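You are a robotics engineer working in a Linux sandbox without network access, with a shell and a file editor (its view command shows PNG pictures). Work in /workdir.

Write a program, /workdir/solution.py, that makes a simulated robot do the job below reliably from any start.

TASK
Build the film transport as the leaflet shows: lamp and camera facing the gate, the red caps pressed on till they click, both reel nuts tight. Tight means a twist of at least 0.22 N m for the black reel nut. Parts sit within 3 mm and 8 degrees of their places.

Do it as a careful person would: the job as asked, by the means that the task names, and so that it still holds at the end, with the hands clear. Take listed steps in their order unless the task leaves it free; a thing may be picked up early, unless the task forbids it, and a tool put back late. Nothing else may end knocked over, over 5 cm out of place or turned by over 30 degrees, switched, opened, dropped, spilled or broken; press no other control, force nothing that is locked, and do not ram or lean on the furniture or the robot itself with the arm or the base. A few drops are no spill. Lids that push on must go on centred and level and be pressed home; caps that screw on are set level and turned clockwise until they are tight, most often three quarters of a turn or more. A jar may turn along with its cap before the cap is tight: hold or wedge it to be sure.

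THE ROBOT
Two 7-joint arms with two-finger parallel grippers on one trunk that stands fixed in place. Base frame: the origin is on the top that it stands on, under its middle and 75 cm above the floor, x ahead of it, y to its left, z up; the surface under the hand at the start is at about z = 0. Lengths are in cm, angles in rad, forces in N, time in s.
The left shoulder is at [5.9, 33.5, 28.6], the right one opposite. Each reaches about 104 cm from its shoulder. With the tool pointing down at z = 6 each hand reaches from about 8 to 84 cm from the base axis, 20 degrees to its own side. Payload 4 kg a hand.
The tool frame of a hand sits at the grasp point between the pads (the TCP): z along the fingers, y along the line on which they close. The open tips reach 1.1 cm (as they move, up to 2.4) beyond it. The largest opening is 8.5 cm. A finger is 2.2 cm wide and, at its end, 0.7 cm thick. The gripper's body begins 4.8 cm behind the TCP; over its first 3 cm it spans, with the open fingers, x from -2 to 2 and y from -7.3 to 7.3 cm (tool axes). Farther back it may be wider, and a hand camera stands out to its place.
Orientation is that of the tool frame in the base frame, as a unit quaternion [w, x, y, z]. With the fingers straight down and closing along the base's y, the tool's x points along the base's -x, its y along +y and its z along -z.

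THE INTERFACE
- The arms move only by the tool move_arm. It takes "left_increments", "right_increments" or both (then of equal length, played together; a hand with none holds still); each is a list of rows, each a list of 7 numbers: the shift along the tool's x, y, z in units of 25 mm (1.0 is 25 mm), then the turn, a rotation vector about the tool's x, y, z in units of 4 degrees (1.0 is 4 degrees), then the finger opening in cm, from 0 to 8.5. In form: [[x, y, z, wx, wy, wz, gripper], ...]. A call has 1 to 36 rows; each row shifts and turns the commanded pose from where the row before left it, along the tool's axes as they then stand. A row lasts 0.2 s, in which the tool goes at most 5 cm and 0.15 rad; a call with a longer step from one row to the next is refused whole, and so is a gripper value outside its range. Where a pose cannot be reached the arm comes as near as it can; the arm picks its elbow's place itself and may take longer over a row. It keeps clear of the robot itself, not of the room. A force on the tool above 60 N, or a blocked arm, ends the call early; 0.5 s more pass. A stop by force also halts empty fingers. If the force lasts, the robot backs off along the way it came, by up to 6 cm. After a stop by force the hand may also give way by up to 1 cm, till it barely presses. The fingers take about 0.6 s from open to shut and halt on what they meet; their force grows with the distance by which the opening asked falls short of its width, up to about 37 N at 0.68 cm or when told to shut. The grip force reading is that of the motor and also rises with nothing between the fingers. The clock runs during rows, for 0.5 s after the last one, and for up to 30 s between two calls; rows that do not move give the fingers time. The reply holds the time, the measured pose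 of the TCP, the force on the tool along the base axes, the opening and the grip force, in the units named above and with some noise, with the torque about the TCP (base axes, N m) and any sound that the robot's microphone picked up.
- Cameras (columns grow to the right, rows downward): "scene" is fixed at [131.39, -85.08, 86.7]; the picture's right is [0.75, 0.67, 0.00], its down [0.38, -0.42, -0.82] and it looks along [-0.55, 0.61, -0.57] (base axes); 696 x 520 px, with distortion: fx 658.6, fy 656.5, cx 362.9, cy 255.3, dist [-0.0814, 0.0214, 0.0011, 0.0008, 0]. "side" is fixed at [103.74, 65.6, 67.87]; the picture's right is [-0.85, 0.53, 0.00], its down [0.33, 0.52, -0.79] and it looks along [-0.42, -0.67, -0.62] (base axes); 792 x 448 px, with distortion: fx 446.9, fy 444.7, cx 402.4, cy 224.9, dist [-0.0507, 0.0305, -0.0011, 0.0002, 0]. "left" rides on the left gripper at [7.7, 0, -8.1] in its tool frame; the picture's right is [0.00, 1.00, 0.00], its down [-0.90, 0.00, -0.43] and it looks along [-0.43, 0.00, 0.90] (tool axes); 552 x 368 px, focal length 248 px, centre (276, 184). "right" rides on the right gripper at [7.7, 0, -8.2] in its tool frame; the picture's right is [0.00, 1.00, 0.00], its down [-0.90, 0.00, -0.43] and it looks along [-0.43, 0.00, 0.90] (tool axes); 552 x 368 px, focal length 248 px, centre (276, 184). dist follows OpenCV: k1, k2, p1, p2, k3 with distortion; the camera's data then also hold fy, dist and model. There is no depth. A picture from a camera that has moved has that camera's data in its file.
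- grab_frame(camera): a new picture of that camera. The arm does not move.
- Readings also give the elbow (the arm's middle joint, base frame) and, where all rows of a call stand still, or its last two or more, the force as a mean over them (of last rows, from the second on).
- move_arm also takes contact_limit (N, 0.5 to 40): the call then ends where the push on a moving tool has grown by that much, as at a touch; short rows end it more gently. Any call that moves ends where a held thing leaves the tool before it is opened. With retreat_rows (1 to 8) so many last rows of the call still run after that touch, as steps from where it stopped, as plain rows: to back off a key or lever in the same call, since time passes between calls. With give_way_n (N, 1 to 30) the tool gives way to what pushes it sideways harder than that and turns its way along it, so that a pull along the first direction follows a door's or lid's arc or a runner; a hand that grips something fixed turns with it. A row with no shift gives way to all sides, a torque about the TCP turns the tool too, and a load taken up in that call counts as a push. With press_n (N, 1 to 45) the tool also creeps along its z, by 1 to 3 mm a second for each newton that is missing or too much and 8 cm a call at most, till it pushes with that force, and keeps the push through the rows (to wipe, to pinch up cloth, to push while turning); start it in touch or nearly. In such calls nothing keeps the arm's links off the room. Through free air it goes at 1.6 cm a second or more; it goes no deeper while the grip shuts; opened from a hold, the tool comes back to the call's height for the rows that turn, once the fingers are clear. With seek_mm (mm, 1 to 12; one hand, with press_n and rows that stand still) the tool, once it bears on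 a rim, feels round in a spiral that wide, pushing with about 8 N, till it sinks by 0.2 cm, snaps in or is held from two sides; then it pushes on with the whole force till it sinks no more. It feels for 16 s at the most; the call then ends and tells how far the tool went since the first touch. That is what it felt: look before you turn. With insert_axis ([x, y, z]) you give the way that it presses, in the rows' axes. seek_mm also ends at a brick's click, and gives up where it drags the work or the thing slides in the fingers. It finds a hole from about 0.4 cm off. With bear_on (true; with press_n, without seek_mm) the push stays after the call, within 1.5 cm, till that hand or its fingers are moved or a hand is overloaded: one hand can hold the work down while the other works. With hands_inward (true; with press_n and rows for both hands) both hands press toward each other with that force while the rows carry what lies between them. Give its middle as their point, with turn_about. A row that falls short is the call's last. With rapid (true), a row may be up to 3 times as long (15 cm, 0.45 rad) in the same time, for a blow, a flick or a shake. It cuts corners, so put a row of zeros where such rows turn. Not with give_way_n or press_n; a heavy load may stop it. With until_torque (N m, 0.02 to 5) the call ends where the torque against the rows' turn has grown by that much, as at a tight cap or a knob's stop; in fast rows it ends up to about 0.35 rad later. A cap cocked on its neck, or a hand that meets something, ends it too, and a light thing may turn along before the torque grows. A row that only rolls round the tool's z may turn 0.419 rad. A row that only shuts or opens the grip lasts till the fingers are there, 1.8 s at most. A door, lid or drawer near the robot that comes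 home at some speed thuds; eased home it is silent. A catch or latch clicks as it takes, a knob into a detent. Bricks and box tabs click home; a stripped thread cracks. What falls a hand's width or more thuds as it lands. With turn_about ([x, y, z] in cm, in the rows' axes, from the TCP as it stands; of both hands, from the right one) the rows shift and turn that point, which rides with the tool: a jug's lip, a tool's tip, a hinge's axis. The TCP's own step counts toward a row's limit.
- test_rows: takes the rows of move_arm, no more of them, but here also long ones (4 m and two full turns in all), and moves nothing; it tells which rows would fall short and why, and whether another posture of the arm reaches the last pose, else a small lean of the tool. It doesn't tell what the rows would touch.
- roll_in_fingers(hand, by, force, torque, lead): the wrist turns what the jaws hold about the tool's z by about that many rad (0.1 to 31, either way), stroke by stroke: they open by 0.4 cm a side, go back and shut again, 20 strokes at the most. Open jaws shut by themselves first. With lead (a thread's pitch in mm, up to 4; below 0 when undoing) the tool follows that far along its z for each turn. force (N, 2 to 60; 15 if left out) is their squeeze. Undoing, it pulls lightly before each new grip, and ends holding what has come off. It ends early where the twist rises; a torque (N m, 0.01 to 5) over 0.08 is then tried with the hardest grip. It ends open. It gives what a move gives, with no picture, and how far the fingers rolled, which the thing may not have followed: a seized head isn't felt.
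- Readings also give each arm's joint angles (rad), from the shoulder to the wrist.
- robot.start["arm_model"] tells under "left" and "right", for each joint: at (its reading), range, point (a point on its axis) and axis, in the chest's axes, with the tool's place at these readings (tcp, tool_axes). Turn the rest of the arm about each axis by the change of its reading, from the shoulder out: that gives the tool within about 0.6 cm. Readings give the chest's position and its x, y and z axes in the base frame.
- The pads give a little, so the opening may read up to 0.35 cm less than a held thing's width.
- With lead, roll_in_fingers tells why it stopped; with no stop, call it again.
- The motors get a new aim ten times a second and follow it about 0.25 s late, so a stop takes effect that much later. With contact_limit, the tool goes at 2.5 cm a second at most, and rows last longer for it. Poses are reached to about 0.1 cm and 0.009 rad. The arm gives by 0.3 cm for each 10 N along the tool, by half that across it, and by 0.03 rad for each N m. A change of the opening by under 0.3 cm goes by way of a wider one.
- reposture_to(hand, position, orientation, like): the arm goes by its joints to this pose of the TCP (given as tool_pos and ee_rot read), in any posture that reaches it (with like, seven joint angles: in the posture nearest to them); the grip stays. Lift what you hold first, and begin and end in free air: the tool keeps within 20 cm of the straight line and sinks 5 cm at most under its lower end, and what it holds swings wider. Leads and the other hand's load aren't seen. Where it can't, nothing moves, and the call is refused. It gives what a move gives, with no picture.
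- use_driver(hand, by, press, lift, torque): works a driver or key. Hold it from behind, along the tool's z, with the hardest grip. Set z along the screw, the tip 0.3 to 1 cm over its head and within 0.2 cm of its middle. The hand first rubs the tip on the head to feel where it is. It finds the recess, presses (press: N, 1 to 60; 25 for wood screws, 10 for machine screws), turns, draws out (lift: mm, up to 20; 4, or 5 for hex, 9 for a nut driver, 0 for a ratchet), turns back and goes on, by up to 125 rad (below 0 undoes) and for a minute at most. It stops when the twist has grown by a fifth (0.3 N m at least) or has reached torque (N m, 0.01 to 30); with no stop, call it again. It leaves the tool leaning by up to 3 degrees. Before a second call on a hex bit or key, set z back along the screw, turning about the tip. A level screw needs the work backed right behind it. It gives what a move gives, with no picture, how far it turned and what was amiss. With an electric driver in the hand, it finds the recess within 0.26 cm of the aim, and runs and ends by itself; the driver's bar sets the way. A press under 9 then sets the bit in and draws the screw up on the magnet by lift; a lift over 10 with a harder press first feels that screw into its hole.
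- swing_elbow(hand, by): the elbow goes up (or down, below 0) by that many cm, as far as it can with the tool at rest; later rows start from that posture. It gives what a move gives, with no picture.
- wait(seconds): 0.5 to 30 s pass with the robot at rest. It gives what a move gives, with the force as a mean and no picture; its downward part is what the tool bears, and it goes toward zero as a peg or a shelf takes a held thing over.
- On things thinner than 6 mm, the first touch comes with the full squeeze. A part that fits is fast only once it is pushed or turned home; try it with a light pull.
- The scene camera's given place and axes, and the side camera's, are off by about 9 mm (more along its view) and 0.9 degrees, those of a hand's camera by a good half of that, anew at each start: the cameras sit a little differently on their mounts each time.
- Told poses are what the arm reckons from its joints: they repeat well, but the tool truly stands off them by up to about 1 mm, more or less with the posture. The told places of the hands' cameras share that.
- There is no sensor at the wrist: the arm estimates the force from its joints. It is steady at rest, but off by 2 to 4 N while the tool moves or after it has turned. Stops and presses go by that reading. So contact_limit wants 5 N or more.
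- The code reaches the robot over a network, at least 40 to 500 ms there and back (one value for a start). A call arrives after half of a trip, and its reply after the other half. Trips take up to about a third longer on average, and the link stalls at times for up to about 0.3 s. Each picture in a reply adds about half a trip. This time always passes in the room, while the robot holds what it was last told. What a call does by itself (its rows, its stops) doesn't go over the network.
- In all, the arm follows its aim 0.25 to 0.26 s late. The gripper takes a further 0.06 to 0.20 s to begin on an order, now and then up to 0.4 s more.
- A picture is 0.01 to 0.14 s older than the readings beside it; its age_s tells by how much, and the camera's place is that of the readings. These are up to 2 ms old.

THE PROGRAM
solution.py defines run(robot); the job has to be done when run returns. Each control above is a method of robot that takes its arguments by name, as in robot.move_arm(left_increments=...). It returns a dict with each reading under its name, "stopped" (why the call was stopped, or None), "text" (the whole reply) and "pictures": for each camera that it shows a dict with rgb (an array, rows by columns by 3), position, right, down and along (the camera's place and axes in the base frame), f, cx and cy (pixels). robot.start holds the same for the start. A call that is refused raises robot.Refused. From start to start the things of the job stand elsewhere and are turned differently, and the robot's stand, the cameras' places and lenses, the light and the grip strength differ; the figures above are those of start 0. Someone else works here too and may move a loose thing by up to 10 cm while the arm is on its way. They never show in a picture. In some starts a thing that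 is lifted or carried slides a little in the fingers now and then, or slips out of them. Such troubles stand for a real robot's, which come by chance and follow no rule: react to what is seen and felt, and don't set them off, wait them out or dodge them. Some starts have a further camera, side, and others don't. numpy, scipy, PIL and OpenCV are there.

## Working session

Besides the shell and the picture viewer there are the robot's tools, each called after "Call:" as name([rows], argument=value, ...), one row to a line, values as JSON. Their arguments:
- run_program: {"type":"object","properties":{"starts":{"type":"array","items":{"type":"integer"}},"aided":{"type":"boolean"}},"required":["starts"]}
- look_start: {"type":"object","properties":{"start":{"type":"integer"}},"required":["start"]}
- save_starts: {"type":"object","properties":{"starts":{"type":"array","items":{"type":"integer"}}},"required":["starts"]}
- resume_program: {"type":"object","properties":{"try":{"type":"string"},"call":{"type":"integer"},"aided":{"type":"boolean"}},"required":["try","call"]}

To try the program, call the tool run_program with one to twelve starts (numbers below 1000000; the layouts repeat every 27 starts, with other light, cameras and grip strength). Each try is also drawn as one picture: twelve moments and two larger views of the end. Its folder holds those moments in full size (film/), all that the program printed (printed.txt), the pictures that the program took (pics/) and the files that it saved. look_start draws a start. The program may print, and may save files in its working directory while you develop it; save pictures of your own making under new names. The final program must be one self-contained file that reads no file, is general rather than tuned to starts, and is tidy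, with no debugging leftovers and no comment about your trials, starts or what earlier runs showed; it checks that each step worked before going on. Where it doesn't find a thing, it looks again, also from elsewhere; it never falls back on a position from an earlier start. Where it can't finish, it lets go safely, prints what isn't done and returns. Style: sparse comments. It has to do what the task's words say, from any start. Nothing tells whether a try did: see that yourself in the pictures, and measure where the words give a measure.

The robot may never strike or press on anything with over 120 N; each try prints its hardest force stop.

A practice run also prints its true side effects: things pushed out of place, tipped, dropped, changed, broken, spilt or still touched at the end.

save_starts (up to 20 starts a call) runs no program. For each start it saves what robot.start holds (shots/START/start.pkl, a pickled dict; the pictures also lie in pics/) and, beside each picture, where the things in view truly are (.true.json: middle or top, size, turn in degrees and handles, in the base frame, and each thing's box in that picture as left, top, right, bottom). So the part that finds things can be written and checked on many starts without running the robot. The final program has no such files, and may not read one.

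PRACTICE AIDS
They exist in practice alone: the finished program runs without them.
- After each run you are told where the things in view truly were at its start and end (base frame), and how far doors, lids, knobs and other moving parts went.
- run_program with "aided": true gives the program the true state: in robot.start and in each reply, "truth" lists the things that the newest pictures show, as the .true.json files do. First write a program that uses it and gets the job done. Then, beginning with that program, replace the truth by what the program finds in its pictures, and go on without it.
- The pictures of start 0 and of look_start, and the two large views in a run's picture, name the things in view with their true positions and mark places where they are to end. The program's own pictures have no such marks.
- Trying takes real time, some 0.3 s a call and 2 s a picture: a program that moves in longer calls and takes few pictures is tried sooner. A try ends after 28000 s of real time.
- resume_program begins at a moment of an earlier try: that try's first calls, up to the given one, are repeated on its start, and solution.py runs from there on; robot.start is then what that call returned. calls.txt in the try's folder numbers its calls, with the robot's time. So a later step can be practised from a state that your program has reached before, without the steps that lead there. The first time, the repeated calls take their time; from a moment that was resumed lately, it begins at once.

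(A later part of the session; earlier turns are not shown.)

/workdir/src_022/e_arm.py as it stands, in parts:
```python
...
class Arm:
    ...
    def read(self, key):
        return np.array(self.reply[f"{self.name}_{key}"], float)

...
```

Call:
run_program(starts=[362,363,364,365,366,367,368,369,370,371,373,374])

```text
start 362: the program ran to its end; ended at 1443 s after 577 calls; force stops 0; side effects: none; picture: runs/023_start362/film.png
truly, at the start (base frame, cm): reel platter middle [46.9, -37.8, 1.9], turned -15.0 degrees; yellow film core middle [47.6, 20.2, 1.9], turned 72.0 degrees; brass spacer middle [70.6, -8.3, 1.6], turned 140.0 degrees; white guide roller middle [67.2, -39.3, 1.0], turned -155.0 degrees; reel platter middle [39.8, 30.5, 2.0], turned -98.0 degrees; blue film core middle [58.0, -37.8, 1.7], turned 121.0 degrees; brass spacer middle [68.6, 21.5, 1.6], turned -52.0 degrees; white guide roller middle [55.0, 20.0, 2.1], turned -14.0 degrees; green cleaning roller middle [75.4, 28.8, 2.1], turned 33.0 degrees; film sprocket middle [66.4, -27.5, 2.1], turned 124.0 degrees; film gate middle [60.5, -30.5, 3.4], turned 25.0 degrees; pressure plate middle [70.1, 13.3, 1.6], turned -132.0 degrees; lamp house middle [48.4, -24.3, 3.4], turned 169.0 degrees; scanner camera middle [63.0, 33.3, 2.4], turned -95.0 degrees; black reel nut middle [58.8, -23.9, 1.8], turned -91.0 degrees; black reel nut middle [51.2, 33.0, 0.7], turned -17.0 degrees
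truly, at the end (base frame, cm): reel platter middle [52.7, -12.8, 5.9], turned 36.0 degrees; yellow film core middle [52.6, -12.8, 6.1], turned 28.0 degrees; brass spacer middle [63.6, -15.6, 4.6], turned 155.0 degrees; white guide roller middle [63.6, -15.7, 6.1], turned -51.0 degrees; reel platter middle [52.7, 6.8, 5.9], turned -129.0 degrees; blue film core middle [52.7, 6.8, 6.1], turned -136.0 degrees; brass spacer middle [63.6, 9.5, 4.6], turned -36.0 degrees; white guide roller middle [63.6, 9.6, 6.1], turned -15.0 degrees; green cleaning roller middle [61.2, -10.0, 6.1], turned -11.0 degrees; film sprocket middle [61.2, 4.0, 6.1], turned 154.0 degrees; film gate middle [59.8, -3.0, 5.4], turned 90.0 degrees; pressure plate middle [59.8, -2.9, 7.2], turned 90.0 degrees; lamp house middle [64.1, -3.1, 5.4], turned 90.0 degrees; scanner camera middle [52.3, -3.0, 5.5], turned 90.0 degrees; black reel nut middle [52.7, -12.8, 7.6], turned -99.0 degrees; black reel nut middle [52.7, 6.8, 7.6], turned 25.0 degrees

start 363: the program ran to its end; ended at 1479 s after 560 calls; force stops 0; side effects: none; picture: runs/023_start363/film.png
truly, at the start (base frame, cm): reel platter middle [37.3, -32.4, 2.0], turned -22.0 degrees; yellow film core middle [57.0, 26.2, 1.9], turned 90.0 degrees; brass spacer middle [76.6, 22.7, 0.5], turned 43.0 degrees; white guide roller middle [71.4, -28.3, 2.1], turned 116.0 degrees; reel platter middle [48.1, 27.9, 2.0], turned -174.0 degrees; blue film core middle [62.4, -26.1, 1.9], turned 54.0 degrees; brass spacer middle [59.1, 17.8, 1.6], turned -32.0 degrees; white guide roller middle [37.0, 26.9, 2.1], turned 94.0 degrees; green cleaning roller middle [73.1, 12.3, 2.1], turned 170.0 degrees; film sprocket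 middle [72.6, -22.4, 2.1], turned -123.0 degrees; film gate middle [64.8, -40.9, 1.1], turned -5.0 degrees; pressure plate middle [63.7, 35.6, 2.1], turned 165.0 degrees; lamp house middle [46.2, -21.5, 3.4], turned 101.0 degrees; scanner camera middle [69.5, 27.0, 3.5], turned -92.0 degrees; black reel nut middle [55.0, -38.9, 0.7], turned -24.0 degrees; black reel nut middle [69.1, 33.6, 0.7], turned -30.0 degrees
truly, at the end (base frame, cm): reel platter middle [52.7, -12.8, 5.9], turned 67.0 degrees; yellow film core middle [52.8, -12.7, 6.1], turned 60.0 degrees; brass spacer middle [63.6, 9.6, 4.6], turned 43.0 degrees; white guide roller middle [63.6, -15.6, 6.1], turned 132.0 degrees; reel platter middle [52.7, 6.8, 5.9], turned 164.0 degrees; blue film core middle [52.7, 6.9, 6.1], turned 84.0 degrees; brass spacer middle [63.6, -15.6, 4.6], turned -70.0 degrees; white guide roller middle [63.6, 9.6, 6.1], turned 144.0 degrees; green cleaning roller middle [61.2, -10.0, 6.1], turned 156.0 degrees; film sprocket middle [61.2, 4.0, 6.1], turned -108.0 degrees; film gate middle [59.8, -3.0, 5.4], turned -90.0 degrees; pressure plate middle [59.8, -3.0, 7.2], turned 90.0 degrees; lamp house middle [64.1, -3.0, 5.4], turned 90.0 degrees; scanner camera middle [52.4, -3.0, 5.5], turned 90.0 degrees; black reel nut middle [52.7, -12.8, 7.6], turned -11.0 degrees; black reel nut middle [52.7, 6.8, 7.6], turned -3.0 degrees

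start 364: the program ran to its end; ended at 1382 s after 530 calls; force stops 0; side effects: none; picture: runs/023_start364/film.png
truly, at the start (base frame, cm): reel platter middle [40.1, -36.8, 2.0], turned -46.0 degrees; yellow film core middle [48.6, 17.4, 1.9], turned 59.0 degrees; brass spacer middle [76.8, 12.2, 0.5], turned -2.0 degrees; white guide roller middle [59.9, -39.4, 1.0], turned -136.0 degrees; reel platter middle [41.3, 32.4, 1.8], turned 38.0 degrees; blue film core middle [66.6, -32.3, 1.9], turned -142.0 degrees; brass spacer middle [63.5, 30.7, 1.6], turned -15.0 degrees; white guide roller middle [64.1, 16.0, 2.1], turned -90.0 degrees; green cleaning roller middle [71.6, 37.1, 1.0], turned -121.0 degrees; film sprocket middle [73.8, 4.5, 2.1], turned -73.0 degrees; film gate middle [62.9, -21.6, 3.4], turned 139.0 degrees; pressure plate middle [58.9, 31.4, 1.4], turned -145.0 degrees; lamp house middle [74.8, -30.8, 3.4], turned -5.0 degrees; scanner camera middle [61.6, 23.8, 3.5], turned 172.0 degrees; black reel nut middle [51.9, -39.0, 0.7], turned -114.0 degrees; black reel nut middle [76.2, -6.5, 1.4], turned -82.0 degrees
truly, at the end (base frame, cm): reel platter middle [52.7, -12.9, 5.9], turned -16.0 degrees; yellow film core middle [52.7, -12.9, 6.1], turned 29.0 degrees; brass spacer middle [63.6, -15.7, 4.6], turned -48.0 degrees; white guide roller middle [63.6, -15.7, 6.1], turned -61.0 degrees; reel platter middle [52.7, 6.7, 5.9], turned -14.0 degrees; blue film core middle [52.7, 6.7, 6.1], turned -97.0 degrees; brass spacer middle [63.6, 9.6, 4.6], turned -55.0 degrees; white guide roller middle [63.6, 9.5, 6.1], turned -73.0 degrees; green cleaning roller middle [61.2, -10.0, 6.1], turned -166.0 degrees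; film sprocket middle [61.2, 3.9, 6.1], turned -74.0 degrees; film gate middle [59.7, -3.1, 5.4], turned -90.0 degrees; pressure plate middle [59.7, -3.1, 7.2], turned 90.0 degrees; lamp house middle [64.1, -3.1, 5.4], turned 90.0 degrees; scanner camera middle [52.3, -3.1, 5.5], turned 90.0 degrees; black reel nut middle [52.7, -12.8, 7.6], turned -7.0 degrees; black reel nut middle [52.7, 6.8, 7.6], turned 31.0 degrees

start 365: the program ran to its end; ended at 1185 s after 478 calls; force stops 0; side effects: none; picture: runs/023_start365/film.png
truly, at the start (base frame, cm): reel platter middle [41.5, -34.8, 2.0], turned 90.0 degrees; yellow film core middle [60.6, 15.0, 1.9], turned 2.0 degrees; brass spacer middle [60.7, -26.0, 1.6], turned -72.0 degrees; white guide roller middle [51.6, -29.5, 2.1], turned -156.0 degrees; reel platter middle [41.5, 18.8, 2.0], turned 90.0 degrees; blue film core middle [59.3, -31.9, 1.9], turned -160.0 degrees; brass spacer middle [67.5, -25.7, 1.6], turned 106.0 degrees; white guide roller middle [39.9, 27.4, 1.0], turned -129.0 degrees; green cleaning roller middle [54.6, 30.2, 1.0], turned -115.0 degrees; film sprocket middle [49.4, -45.9, 1.0], turned 78.0 degrees; film gate middle [33.0, -36.8, 3.4], turned 94.0 degrees; pressure plate middle [69.1, 30.6, 2.1], turned -78.0 degrees; lamp house middle [67.3, -32.6, 3.4], turned 179.0 degrees; scanner camera middle [62.1, 22.0, 3.5], turned -110.0 degrees; black reel nut middle [62.9, -44.3, 0.7], turned -60.0 degrees; black reel nut middle [63.5, 30.9, 0.7], turned -169.0 degrees
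truly, at the end (base frame, cm): reel platter middle [47.7, -17.8, 5.9], turned 105.0 degrees; yellow film core middle [47.6, -17.7, 6.1], turned -59.0 degrees; brass spacer middle [58.6, -20.6, 4.6], turned -116.0 degrees; white guide roller middle [58.6, -20.6, 6.1], turned -140.0 degrees; reel platter middle [47.7, 1.8, 5.9], turned 60.0 degrees; blue film core middle [47.7, 1.9, 6.1], turned -118.0 degrees; brass spacer middle [58.7, 4.6, 4.6], turned 140.0 degrees; white guide roller middle [58.6, 4.6, 6.1], turned -52.0 degrees; green cleaning roller middle [56.2, -15.0, 6.1], turned -160.0 degrees; film sprocket middle [56.3, -1.0, 6.1], turned 123.0 degrees; film gate middle [54.8, -8.0, 5.4], turned -90.0 degrees; pressure plate middle [54.7, -8.1, 7.2], turned -90.0 degrees; lamp house middle [59.2, -8.0, 5.4], turned 90.0 degrees; scanner camera middle [47.3, -8.0, 5.5], turned 90.0 degrees; black reel nut middle [47.7, -17.8, 7.6], turned 23.0 degrees; black reel nut middle [47.7, 1.8, 7.6], turned 141.0 degrees

start 366: the program ran to its end; ended at 1363 s after 555 calls; force stops 0; side effects: none; picture: runs/023_start366/film.png
truly, at the start (base frame, cm): reel platter middle [46.5, -19.8, 2.0], turned 90.0 degrees; yellow film core middle [73.6, 18.0, 1.9], turned 52.0 degrees; brass spacer middle [49.4, 26.3, 1.6], turned 143.0 degrees; white guide roller middle [69.2, -20.9, 2.1], turned 173.0 degrees; reel platter middle [46.5, 33.8, 2.0], turned 90.0 degrees; blue film core middle [57.1, -18.6, 1.9], turned 158.0 degrees; brass spacer middle [76.6, 0.6, 0.5], turned -50.0 degrees; white guide roller middle [41.8, 42.5, 1.0], turned -94.0 degrees; green cleaning roller middle [64.4, 31.3, 2.1], turned 110.0 degrees; film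 sprocket middle [72.6, -11.7, 2.1], turned -56.0 degrees; film gate middle [63.7, -28.9, 2.9], turned -111.0 degrees; pressure plate middle [64.1, 42.4, 2.1], turned 158.0 degrees; lamp house middle [71.1, -29.3, 1.6], turned 178.0 degrees; scanner camera middle [71.8, 41.5, 3.5], turned -12.0 degrees; black reel nut middle [48.9, -30.6, 0.7], turned 141.0 degrees; black reel nut middle [56.2, 44.7, 0.7], turned 137.0 degrees
truly, at the end (base frame, cm): reel platter middle [52.7, -2.8, 5.9], turned 120.0 degrees; yellow film core middle [52.7, -2.7, 6.1], turned 37.0 degrees; brass spacer middle [63.6, 19.6, 4.6], turned 143.0 degrees; white guide roller middle [63.6, -5.6, 6.1], turned -158.0 degrees; reel platter middle [52.7, 16.8, 5.9], turned 75.0 degrees; blue film core middle [52.7, 16.8, 6.1], turned -172.0 degrees; brass spacer middle [63.6, -5.6, 4.6], turned -52.0 degrees; white guide roller middle [63.6, 19.6, 6.1], turned 164.0 degrees; green cleaning roller middle [61.2, 0.0, 6.1], turned 150.0 degrees; film sprocket middle [61.2, 14.0, 6.1], turned -27.0 degrees; film gate middle [59.8, 7.0, 5.4], turned -90.0 degrees; pressure plate middle [59.8, 7.0, 7.2], turned 90.0 degrees; lamp house middle [64.1, 7.0, 5.4], turned 90.0 degrees; scanner camera middle [52.3, 7.0, 5.5], turned 90.0 degrees; black reel nut middle [52.7, -2.8, 7.6], turned 91.0 degrees; black reel nut middle [52.7, 16.8, 7.6], turned 57.0 degrees

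start 367: the program ran to its end; ended at 1486 s after 568 calls; force stops 0; side effects: none; picture: runs/023_start367/film.png
truly, at the start (base frame, cm): reel platter middle [48.2, -29.3, 1.7], turned 175.0 degrees; yellow film core middle [63.2, 44.3, 0.8], turned 138.0 degrees; brass spacer middle [76.5, 25.9, 0.5], turned -91.0 degrees; white guide roller middle [76.8, -7.4, 1.5], turned -159.0 degrees; reel platter middle [43.9, 35.1, 2.0], turned 167.0 degrees; blue film core middle [62.8, -26.6, 1.9], turned 62.0 degrees; brass spacer middle [69.1, 17.4, 1.6], turned -64.0 degrees; white guide roller middle [74.6, 44.4, 1.0], turned -52.0 degrees; green cleaning roller middle [59.1, 36.0, 2.1], turned 41.0 degrees; film sprocket middle [40.0, -22.8, 2.1], turned 80.0 degrees; film gate middle [71.5, -29.8, 2.3], turned -163.0 degrees; pressure plate middle [49.3, 25.0, 1.6], turned -4.0 degrees; lamp house middle [71.0, -24.7, 3.4], turned 170.0 degrees; scanner camera middle [74.4, 34.3, 3.5], turned 23.0 degrees; black reel nut middle [48.7, -19.7, 1.8], turned 23.0 degrees; black reel nut middle [58.3, 26.4, 1.8], turned 144.0 degrees
truly, at the end (base frame, cm): reel platter middle [52.7, -2.8, 5.9], turned -144.0 degrees; yellow film core middle [52.6, -2.8, 6.1], turned 18.0 degrees; brass spacer middle [63.6, 19.6, 4.6], turned -93.0 degrees; white guide roller middle [63.6, -5.6, 6.1], turned -79.0 degrees; reel platter middle [52.7, 16.7, 5.9], turned 123.0 degrees; blue film core middle [52.7, 16.7, 6.1], turned 107.0 degrees; brass spacer middle [63.6, -5.6, 4.6], turned -98.0 degrees; white guide roller middle [63.5, 19.6, 6.1], turned -67.0 degrees; green cleaning roller middle [61.2, 0.0, 6.1], turned 12.0 degrees; film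 sprocket middle [61.2, 14.0, 6.1], turned 81.0 degrees; film gate middle [59.8, 7.0, 5.4], turned -90.0 degrees; pressure plate middle [59.8, 7.0, 7.2], turned 90.0 degrees; lamp house middle [64.1, 7.0, 5.4], turned 90.0 degrees; scanner camera middle [52.3, 6.9, 5.5], turned 90.0 degrees; black reel nut middle [52.7, -2.8, 7.6], turned 15.0 degrees; black reel nut middle [52.7, 16.8, 7.6], turned -175.0 degrees

start 368: the program ran to its end; ended at 1496 s after 606 calls; force stops 0; side effects: none; picture: runs/023_start368/film.png
truly, at the start (base frame, cm): reel platter middle [45.1, -43.4, 1.8], turned 89.0 degrees; yellow film core middle [54.5, 20.8, 1.9], turned -71.0 degrees; brass spacer middle [70.3, 5.8, 1.6], turned 176.0 degrees; white guide roller middle [70.7, -15.7, 2.1], turned 35.0 degrees; reel platter middle [39.6, 24.4, 2.0], turned -44.0 degrees; blue film core middle [55.9, -33.5, 1.9], turned -72.0 degrees; brass spacer middle [49.4, 29.9, 0.5], turned 159.0 degrees; white guide roller middle [74.8, 21.0, 2.1], turned 57.0 degrees; green cleaning roller middle [68.0, 19.4, 2.1], turned -48.0 degrees; film sprocket middle [62.0, -46.3, 1.0], turned -40.0 degrees; film gate middle [74.3, -41.4, 3.4], turned -102.0 degrees; pressure plate middle [75.3, -14.5, 1.6], turned -133.0 degrees; lamp house middle [63.9, -34.0, 3.4], turned 102.0 degrees; scanner camera middle [71.4, 30.2, 2.4], turned -110.0 degrees; black reel nut middle [74.0, -22.9, 1.8], turned 52.0 degrees; black reel nut middle [50.8, 13.6, 1.8], turned -172.0 degrees
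truly, at the end (base frame, cm): reel platter middle [52.7, -17.8, 5.9], turned 141.0 degrees; yellow film core middle [52.6, -17.8, 6.1], turned -101.0 degrees; brass spacer middle [63.6, -20.6, 4.6], turned 160.0 degrees; white guide roller middle [63.6, -20.7, 6.1], turned 51.0 degrees; reel platter middle [52.7, 1.8, 5.9], turned -60.0 degrees; blue film core middle [52.7, 1.8, 6.1], turned -43.0 degrees; brass spacer middle [63.6, 4.6, 4.6], turned 129.0 degrees; white guide roller middle [63.6, 4.6, 6.1], turned 43.0 degrees; green cleaning roller middle [61.2, -15.0, 6.1], turned -78.0 degrees; film sprocket middle [61.2, -1.0, 6.1], turned 5.0 degrees; film gate middle [59.8, -8.0, 5.4], turned -90.0 degrees; pressure plate middle [59.8, -8.0, 7.2], turned 90.0 degrees; lamp house middle [64.1, -8.0, 5.4], turned 90.0 degrees; scanner camera middle [52.3, -8.1, 5.5], turned 90.0 degrees; black reel nut middle [52.7, -17.8, 7.6], turned 31.0 degrees; black reel nut middle [52.7, 1.8, 7.6], turned 169.0 degrees

start 369: the program ran to its end; ended at 1320 s after 533 calls; force stops 0; side effects: none; picture: runs/023_start369/film.png
truly, at the start (base frame, cm): reel platter middle [54.2, -21.9, 2.0], turned -28.0 degrees; yellow film core middle [48.6, 38.0, 1.4], turned -93.0 degrees; brass spacer middle [60.2, 30.1, 1.6], turned 164.0 degrees; white guide roller middle [61.7, -31.4, 2.1], turned 176.0 degrees; reel platter middle [46.5, 28.8, 2.0], turned 90.0 degrees; blue film core middle [50.6, -34.6, 0.8], turned 76.0 degrees; brass spacer middle [66.6, 45.5, 0.5], turned 49.0 degrees; white guide roller middle [66.7, 39.2, 1.2], turned 6.0 degrees; green cleaning roller middle [54.8, 30.7, 2.1], turned -60.0 degrees; film sprocket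 middle [72.0, -10.3, 2.1], turned 6.0 degrees; film gate middle [66.1, -28.0, 3.4], turned 94.0 degrees; pressure plate middle [65.7, 19.5, 1.6], turned 14.0 degrees; lamp house middle [75.3, -3.3, 3.4], turned -111.0 degrees; scanner camera middle [74.3, 39.4, 2.4], turned -40.0 degrees; black reel nut middle [71.4, -37.3, 0.7], turned 107.0 degrees; black reel nut middle [61.3, 41.6, 0.7], turned 52.0 degrees
truly, at the end (base frame, cm): reel platter middle [52.7, -7.8, 5.9], turned -13.0 degrees; yellow film core middle [52.7, -7.8, 6.1], turned 152.0 degrees; brass spacer middle [63.6, -10.6, 4.6], turned 113.0 degrees; white guide roller middle [63.6, -10.6, 6.1], turned 178.0 degrees; reel platter middle [52.7, 11.8, 5.9], turned 63.0 degrees; blue film core middle [52.7, 11.7, 6.1], turned -164.0 degrees; brass spacer middle [63.7, 14.6, 4.6], turned 10.0 degrees; white guide roller middle [63.7, 14.6, 6.1], turned 54.0 degrees; green cleaning roller middle [61.2, -5.0, 6.1], turned -90.0 degrees; film sprocket middle [61.3, 9.0, 6.1], turned 36.0 degrees; film gate middle [59.8, 2.0, 5.4], turned 90.0 degrees; pressure plate middle [59.8, 1.9, 7.2], turned 90.0 degrees; lamp house middle [64.1, 2.0, 5.4], turned 90.0 degrees; scanner camera middle [52.3, 2.0, 5.5], turned 90.0 degrees; black reel nut middle [52.7, -7.8, 7.6], turned 118.0 degrees; black reel nut middle [52.7, 11.8, 7.6], turned -19.0 degrees

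start 370: the program ran to its end; ended at 1230 s after 491 calls; force stops 0; side effects: none; picture: runs/023_start370/film.png
truly, at the start (base frame, cm): reel platter middle [38.8, -35.0, 2.0], turned -121.0 degrees; yellow film core middle [67.5, 37.4, 0.8], turned -156.0 degrees; brass spacer middle [74.4, 5.2, 1.6], turned -38.0 degrees; white guide roller middle [75.3, -8.6, 2.1], turned -97.0 degrees; reel platter middle [42.5, 30.2, 2.0], turned 49.0 degrees; blue film core middle [48.9, -22.3, 1.9], turned 80.0 degrees; brass spacer middle [76.9, 17.6, 0.5], turned -109.0 degrees; white guide roller middle [65.6, 22.9, 2.1], turned 81.0 degrees; green cleaning roller middle [48.8, 20.0, 2.1], turned -13.0 degrees; film sprocket middle [74.0, -28.9, 2.1], turned 14.0 degrees; film gate middle [62.3, -22.4, 3.4], turned -75.0 degrees; pressure plate middle [68.0, 18.1, 1.6], turned 28.0 degrees; lamp house middle [58.9, -39.8, 2.3], turned 43.0 degrees; scanner camera middle [73.9, 29.0, 3.5], turned -167.0 degrees; black reel nut middle [65.7, -40.2, 0.7], turned 167.0 degrees; black reel nut middle [56.2, 19.9, 1.8], turned 57.0 degrees
truly, at the end (base frame, cm): reel platter middle [52.7, -12.8, 5.9], turned -91.0 degrees; yellow film core middle [52.7, -12.9, 6.1], turned 158.0 degrees; brass spacer middle [63.6, -15.6, 4.6], turned -68.0 degrees; white guide roller middle [63.6, -15.6, 6.1], turned -95.0 degrees; reel platter middle [52.7, 6.8, 5.9], turned 17.0 degrees; blue film core middle [52.8, 6.8, 6.1], turned 81.0 degrees; brass spacer middle [63.6, 9.6, 4.6], turned -111.0 degrees; white guide roller middle [63.6, 9.6, 6.1], turned 52.0 degrees; green cleaning roller middle [61.2, -10.0, 6.1], turned -43.0 degrees; film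 sprocket middle [61.2, 4.0, 6.1], turned 44.0 degrees; film gate middle [59.8, -3.0, 5.4], turned 90.0 degrees; pressure plate middle [59.8, -3.0, 7.2], turned 90.0 degrees; lamp house middle [64.2, -3.0, 5.4], turned 90.0 degrees; scanner camera middle [52.3, -2.9, 5.5], turned 90.0 degrees; black reel nut middle [52.7, -12.8, 7.6], turned -109.0 degrees; black reel nut middle [52.7, 6.8, 7.6], turned 21.0 degrees

start 371: the program ran to its end; ended at 1311 s after 536 calls; force stops 0; side effects: none; picture: runs/023_start371/film.png
truly, at the start (base frame, cm): reel platter middle [46.5, -34.8, 2.0], turned -126.0 degrees; yellow film core middle [56.2, 31.9, 1.6], turned -123.0 degrees; brass spacer middle [74.3, 9.5, 1.6], turned -173.0 degrees; white guide roller middle [57.0, -39.7, 1.0], turned -108.0 degrees; reel platter middle [44.6, 32.0, 1.8], turned -32.0 degrees; blue film core middle [75.3, -41.0, 0.8], turned -114.0 degrees; brass spacer middle [77.2, 25.7, 0.5], turned 33.0 degrees; white guide roller middle [68.7, 16.7, 2.1], turned -68.0 degrees; green cleaning roller middle [67.7, 35.4, 1.0], turned -168.0 degrees; film sprocket middle [75.4, -17.9, 2.1], turned -64.0 degrees; film gate middle [66.8, -21.4, 3.4], turned 8.0 degrees; pressure plate middle [70.2, 23.5, 1.6], turned -9.0 degrees; lamp house middle [53.6, -22.9, 3.4], turned 171.0 degrees; scanner camera middle [61.7, 18.1, 3.5], turned -171.0 degrees; black reel nut middle [62.5, -39.6, 0.7], turned -109.0 degrees; black reel nut middle [43.5, 21.2, 1.8], turned 179.0 degrees
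truly, at the end (base frame, cm): reel platter middle [52.7, -12.8, 5.9], turned 179.0 degrees; yellow film core middle [52.7, -12.8, 6.1], turned 116.0 degrees; brass spacer middle [63.6, -15.7, 4.6], turned 157.0 degrees; white guide roller middle [63.6, -15.6, 6.1], turned -13.0 degrees; reel platter middle [52.7, 6.8, 5.9], turned -77.0 degrees; blue film core middle [52.7, 6.7, 6.1], turned -54.0 degrees; brass spacer middle [63.6, 9.6, 4.6], turned 23.0 degrees; white guide roller middle [63.7, 9.6, 6.1], turned -69.0 degrees; green cleaning roller middle [61.2, -10.0, 6.1], turned 147.0 degrees; film sprocket middle [61.2, 3.9, 6.1], turned -46.0 degrees; film gate middle [59.8, -3.0, 5.4], turned -90.0 degrees; pressure plate middle [59.7, -2.9, 7.2], turned 90.0 degrees; lamp house middle [64.1, -3.0, 5.4], turned 90.0 degrees; scanner camera middle [52.3, -3.0, 5.5], turned 90.0 degrees; black reel nut middle [52.7, -12.8, 7.6], turned -35.0 degrees; black reel nut middle [52.7, 6.8, 7.6], turned 83.0 degrees

start 373: the program ran to its end; ended at 1482 s after 661 calls; force stops 0; side effects: none; picture: runs/023_start373/film.png
truly, at the start (base frame, cm): reel platter middle [37.3, -37.5, 2.0], turned -48.0 degrees; yellow film core middle [48.2, 14.5, 1.9], turned -15.0 degrees; brass spacer middle [74.0, -17.4, 1.6], turned -9.0 degrees; white guide roller middle [74.7, -33.4, 2.1], turned 14.0 degrees; reel platter middle [42.4, 24.5, 2.0], turned -175.0 degrees; blue film core middle [56.8, -46.8, 0.8], turned 104.0 degrees; brass spacer middle [75.0, 13.6, 1.6], turned 29.0 degrees; white guide roller middle [72.0, 20.7, 2.1], turned 64.0 degrees; green cleaning roller middle [73.4, 32.0, 1.0], turned -109.0 degrees; film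 sprocket middle [50.2, -28.5, 2.1], turned -111.0 degrees; film gate middle [70.7, -26.6, 3.4], turned -48.0 degrees; pressure plate middle [74.5, 9.1, 1.6], turned -156.0 degrees; lamp house middle [71.0, -39.9, 3.4], turned -33.0 degrees; scanner camera middle [59.4, 28.0, 2.4], turned -85.0 degrees; black reel nut middle [57.0, -36.6, 1.8], turned -135.0 degrees; black reel nut middle [64.7, 12.2, 1.8], turned 120.0 degrees
truly, at the end (base frame, cm): reel platter middle [52.7, -17.8, 5.9], turned 30.0 degrees; yellow film core middle [52.7, -17.8, 6.1], turned -46.0 degrees; brass spacer middle [63.6, -20.6, 4.6], turned -39.0 degrees; white guide roller middle [63.6, -20.6, 6.1], turned 29.0 degrees; reel platter middle [52.7, 1.8, 5.9], turned 53.0 degrees; blue film core middle [52.8, 1.8, 6.1], turned 134.0 degrees; brass spacer middle [63.6, 4.6, 4.6], turned 44.0 degrees; white guide roller middle [63.6, 4.6, 6.1], turned 49.0 degrees; green cleaning roller middle [61.2, -15.0, 6.1], turned -154.0 degrees; film sprocket middle [61.2, -1.0, 6.1], turned -80.0 degrees; film gate middle [59.8, -8.0, 5.4], turned -90.0 degrees; pressure plate middle [59.8, -8.0, 7.2], turned 90.0 degrees; lamp house middle [64.1, -8.0, 5.4], turned 90.0 degrees; scanner camera middle [52.4, -8.0, 5.5], turned 90.0 degrees; black reel nut middle [52.7, -17.8, 7.6], turned -141.0 degrees; black reel nut middle [52.7, 1.8, 7.6], turned 131.0 degrees

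start 374: the program ran to its end; ended at 1247 s after 505 calls; force stops 0; side effects: none; picture: runs/023_start374/film.png
truly, at the start (base frame, cm): reel platter middle [41.5, -34.8, 2.0], turned 90.0 degrees; yellow film core middle [45.3, 29.1, 0.8], turned -1.0 degrees; brass spacer middle [72.0, 19.1, 0.5], turned 62.0 degrees; white guide roller middle [47.7, -43.4, 1.5], turned -124.0 degrees; reel platter middle [51.0, 15.5, 2.0], turned 85.0 degrees; blue film core middle [60.3, -46.7, 0.8], turned 170.0 degrees; brass spacer middle [64.4, -6.8, 1.6], turned 52.0 degrees; white guide roller middle [40.0, 19.2, 2.1], turned 62.0 degrees; green cleaning roller middle [55.8, 28.9, 1.0], turned -61.0 degrees; film sprocket middle [54.4, -34.6, 2.1], turned 57.0 degrees; film gate middle [61.1, -29.5, 3.4], turned 171.0 degrees; pressure plate middle [70.1, -15.0, 1.6], turned 24.0 degrees; lamp house middle [70.2, -27.3, 3.4], turned 44.0 degrees; scanner camera middle [68.6, 26.2, 3.5], turned -116.0 degrees; black reel nut middle [59.9, -35.6, 1.8], turned 107.0 degrees; black reel nut middle [68.4, 3.4, 1.8], turned 179.0 degrees
truly, at the end (base frame, cm): reel platter middle [47.7, -17.8, 5.9], turned 106.0 degrees; yellow film core middle [47.8, -17.9, 6.1], turned 0.0 degrees; brass spacer middle [58.6, 4.5, 4.6], turned 66.0 degrees; white guide roller middle [58.6, -20.7, 6.1], turned -50.0 degrees; reel platter middle [47.7, 1.7, 5.9], turned 67.0 degrees; blue film core middle [47.8, 1.7, 6.1], turned -118.0 degrees; brass spacer middle [58.6, -20.7, 4.6], turned 51.0 degrees; white guide roller middle [58.6, 4.6, 6.1], turned 1.0 degrees; green cleaning roller middle [56.2, -15.0, 6.1], turned -30.0 degrees; film sprocket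 middle [56.2, -1.0, 6.1], turned 88.0 degrees; film gate middle [54.8, -8.0, 5.4], turned 90.0 degrees; pressure plate middle [54.8, -8.0, 7.2], turned 90.0 degrees; lamp house middle [59.1, -8.0, 5.4], turned 90.0 degrees; scanner camera middle [47.3, -8.0, 5.5], turned 90.0 degrees; black reel nut middle [47.7, -17.8, 7.6], turned 103.0 degrees; black reel nut middle [47.7, 1.8, 7.6], turned 154.0 degrees
```

```bash
cd /workdir; cp solution.py solution_023.py; wc -c runs/023_*/printed.txt; ls runs/023_start362 runs/023_start362/film; grep -c roll_in runs/023_*/calls.txt; python3 - <<'P'
import glob,cv2,numpy as np,os
ims=[]
for r in sorted(glob.glob('runs/023_*')):
    F=sorted(glob.glob(r+'/pics/*.png'),key=lambda f:int(os.path.basename(f).split('_')[0]))
    im=cv2.imread(F[-1]); cv2.putText(im,r[-3:],(5,22),0,.8,(0,255,255),2); ims.append(im)
cv2.imwrite('v/a.png',np.vstack([np.hstack(ims[i:i+3]) for i in range(0,12,3)]))
P
```

```text
0 runs/023_start362/printed.txt
0 runs/023_start363/printed.txt
0 runs/023_start364/printed.txt
0 runs/023_start365/printed.txt
0 runs/023_start366/printed.txt
0 runs/023_start367/printed.txt
0 runs/023_start368/printed.txt
0 runs/023_start369/printed.txt
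0 runs/023_start370/printed.txt
0 runs/023_start371/printed.txt
0 runs/023_start373/printed.txt
0 runs/023_start374/printed.txt
0 total
runs/023_start362:
calls.txt
film
film.png
pics
printed.txt
solution.py

runs/023_start362/film:
00_0s.png
01_58s.png
02_96s.png
03_154s.png
04_225s.png
05_315s.png
06_434s.png
07_605s.png
08_839s.png
09_982s.png
10_1209s.png
11_1443s.png
runs/023_start362/calls.txt:6
runs/023_start363/calls.txt:6
runs/023_start364/calls.txt:6
runs/023_start365/calls.txt:6
runs/023_start366/calls.txt:6
runs/023_start367/calls.txt:6
runs/023_start368/calls.txt:6
runs/023_start369/calls.txt:6
runs/023_start370/calls.txt:6
runs/023_start371/calls.txt:6
runs/023_start373/calls.txt:6
runs/023_start374/calls.txt:6
```

View /workdir/runs/023_start373/film.png

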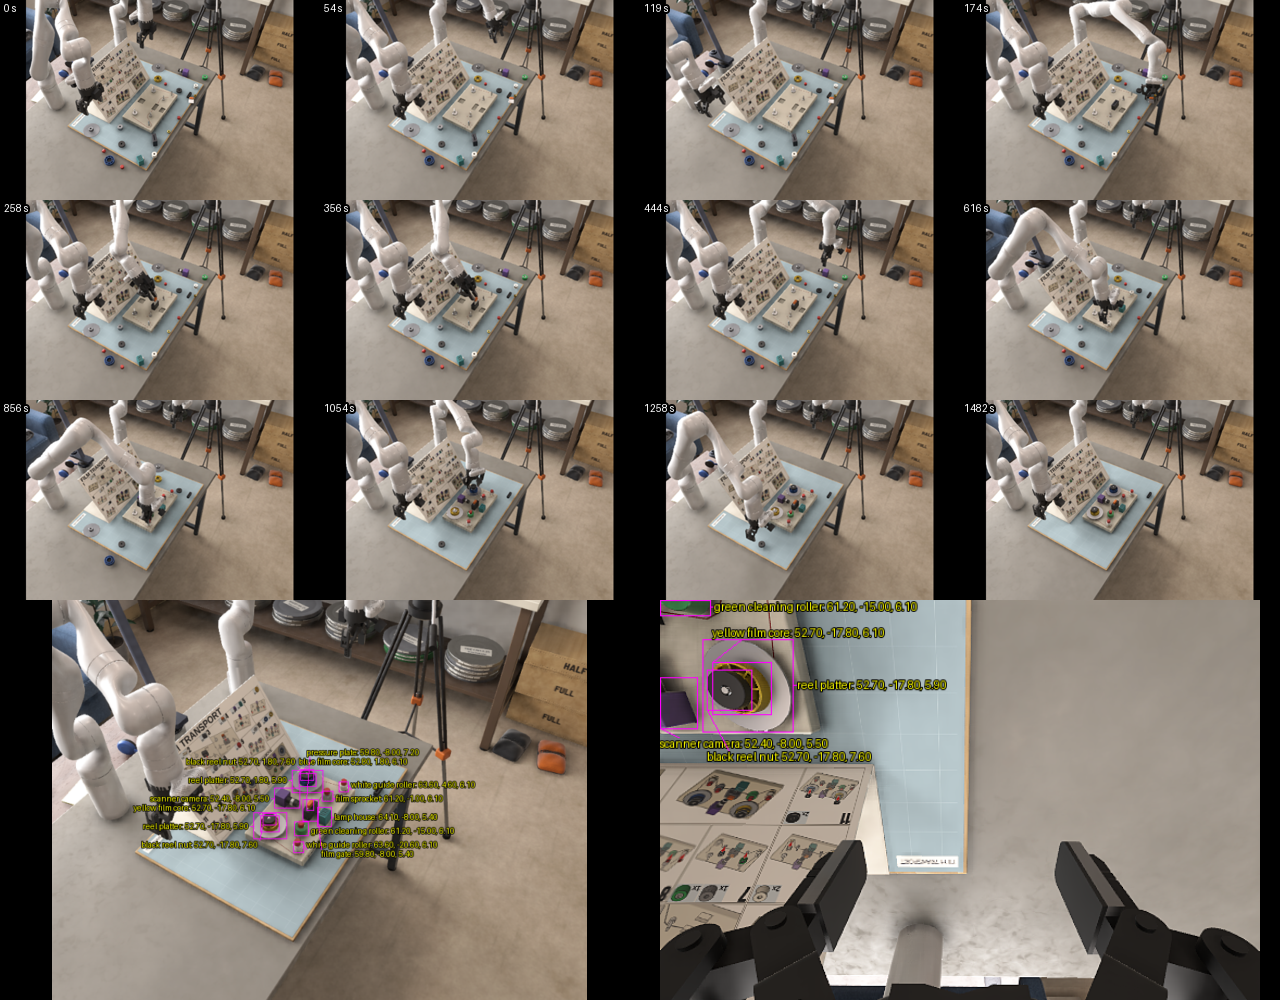

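View /workdir/v/a.png

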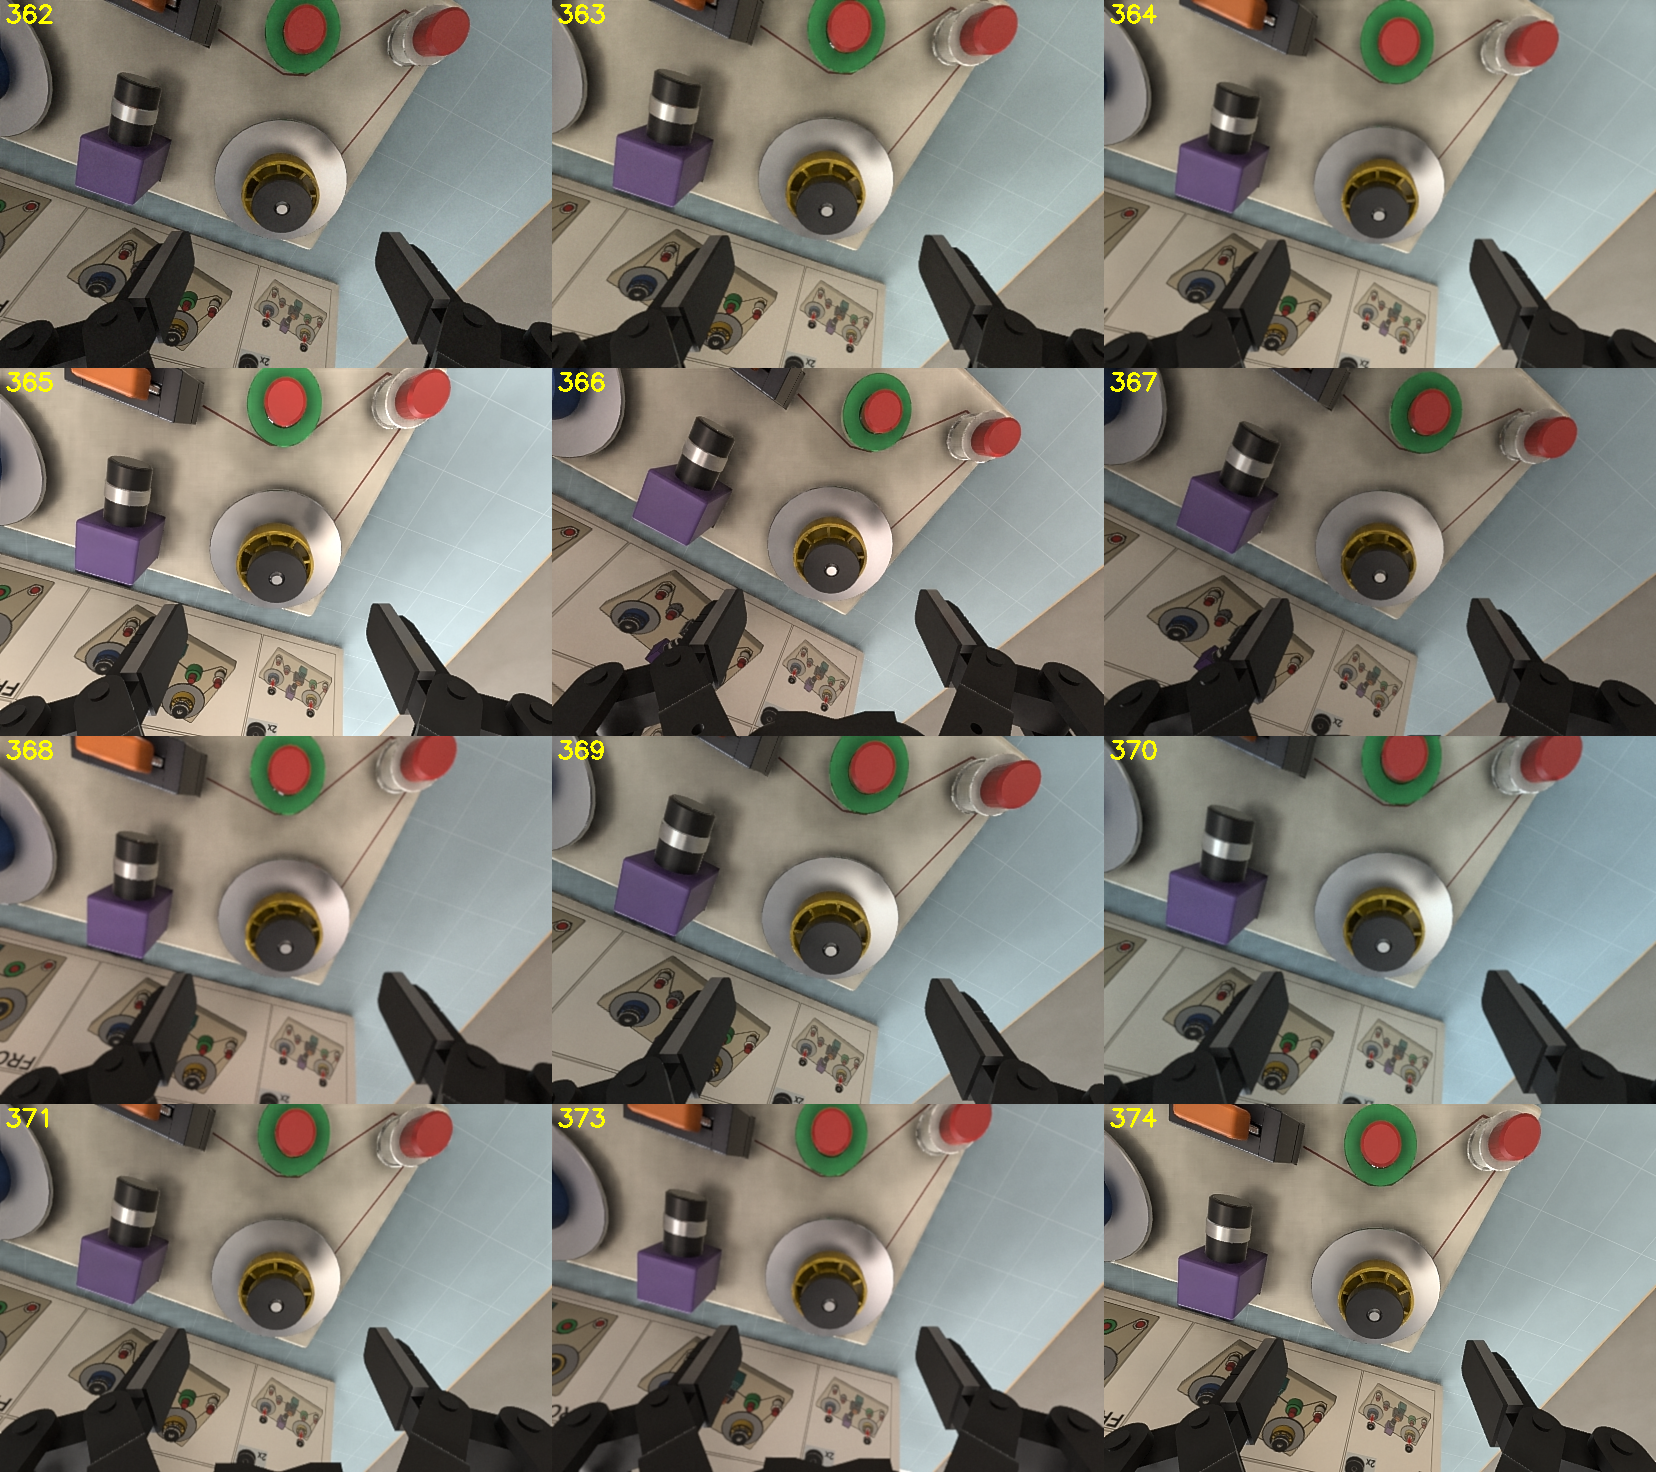

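```bash
cd /workdir && python3 - <<'P'
import glob,cv2,numpy as np,os,re
ims=[]
for r in sorted(glob.glob('runs/023_*')):
    F=sorted(glob.glob(r+'/pics/*.png'),key=lambda f:int(os.path.basename(f).split('_')[0]))
    L=open(r+'/calls.txt').read().splitlines(); n=[int(re.match(r'\D*(\d+)',l)[1]) for l in L if 'roll_in' in l][2]
    f=[f for f in F if int(os.path.basename(f).split('_')[0])>n][0]
    im=cv2.resize(cv2.imread(f)[:260],None,fx=.6,fy=.6,interpolation=cv2.INTER_AREA); cv2.putText(im,r[-3:],(5,150),0,.6,(0,255,255),2); ims.append(im)
    N=[int(os.path.basename(f).split('_')[0]) for f in F]; print(r[-3:],len(F),[(a,b-a) for a,b in zip(N,N[1:]) if b-a>13])
cv2.imwrite('v/a.png',np.vstack([np.hstack(ims[i:i+4]) for i in range(0,12,4)]))
P
head -3 runs/023_start373/calls.txt; ls runs/023_start373/pics/*.png | sed -n '24,48p' | xargs -n1 basename | tr '\n' ' '
```

```text
362 132 []
363 129 [(2, 15)]
364 121 [(2, 14)]
365 106 []
366 129 []
367 133 []
368 144 [(2, 14)]
369 120 []
370 110 []
371 126 []
373 128 [(132, 36), (168, 36), (204, 37)]
374 114 [(2, 14)]
1 0.1 s grab_frame
2 0.3 s grab_frame
3 1.1 s move_arm
057_right.png 059_right.png 062_right.png 064_right.png 066_right.png 071_right.png 078_right.png 085_right.png 089_left.png 092_left.png 094_left.png 099_left.png 106_left.png 113_left.png 115_left.png 118_left.png 125_left.png 132_left.png 168_left.png 204_left.png 241_left.png 253_left.png 256_left.png 260_left.png 264_left.png 
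```

View /workdir/v/a.png

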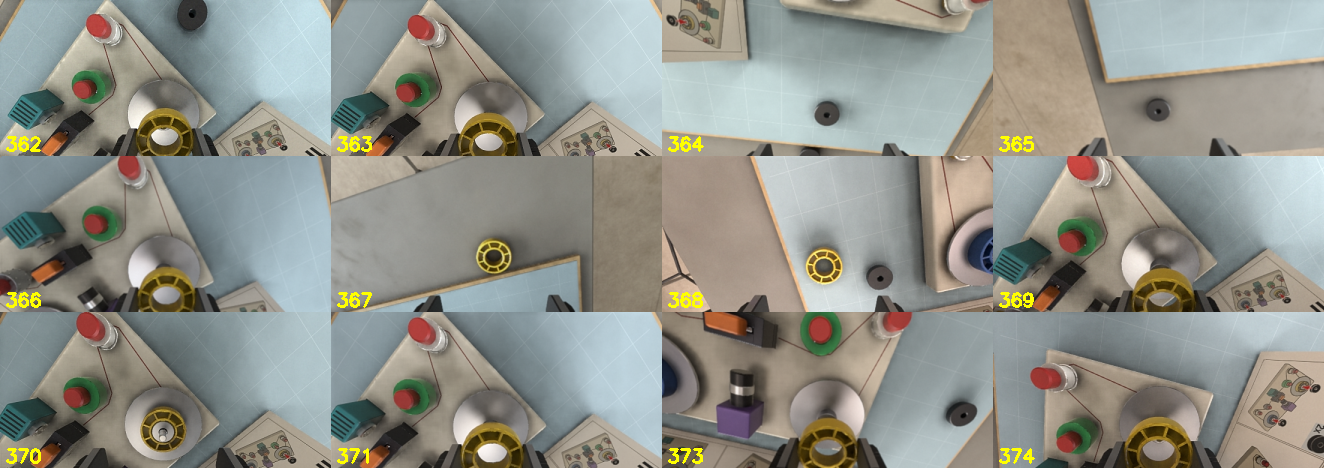

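```bash
cd /workdir && python3 - <<'P'
import glob,cv2,numpy as np,os,re
ims=[]
for r in sorted(glob.glob('runs/023_*')):
    F=sorted(glob.glob(r+'/pics/*_left.png'),key=lambda f:int(os.path.basename(f).split('_')[0]))
    im=cv2.imread(sorted(glob.glob(r+'/film/*'))[-1]); h=cv2.cvtColor(im,cv2.COLOR_BGR2HSV)
    m=cv2.GaussianBlur(((abs(h[...,0].astype(int)-138)<12)&(h[...,1]>70)&(h[...,2]>40)).astype('f'),(0,0),5); y,x=np.unravel_index(m.argmax(),m.shape)
    c=cv2.getRectSubPix(im,(150,130),(float(x+12),float(y+18))); c=cv2.resize(c,None,fx=2.2,fy=2.2,interpolation=cv2.INTER_CUBIC); cv2.putText(c,r[-3:],(5,20),0,.6,(0,255,255),2); ims.append(c)
cv2.imwrite('v/a.png',np.vstack([np.hstack(ims[i:i+4]) for i in range(0,12,4)]))
ims=[cv2.resize(cv2.imread(f'runs/023_start373/pics/{i}_left.png')[60:340,166:386],None,fx=1.7,fy=1.7,interpolation=cv2.INTER_CUBIC) for i in (125,132,168,204,241)]
cv2.imwrite('v/b.png',np.hstack(ims))
P
```

```text
(no output)
```

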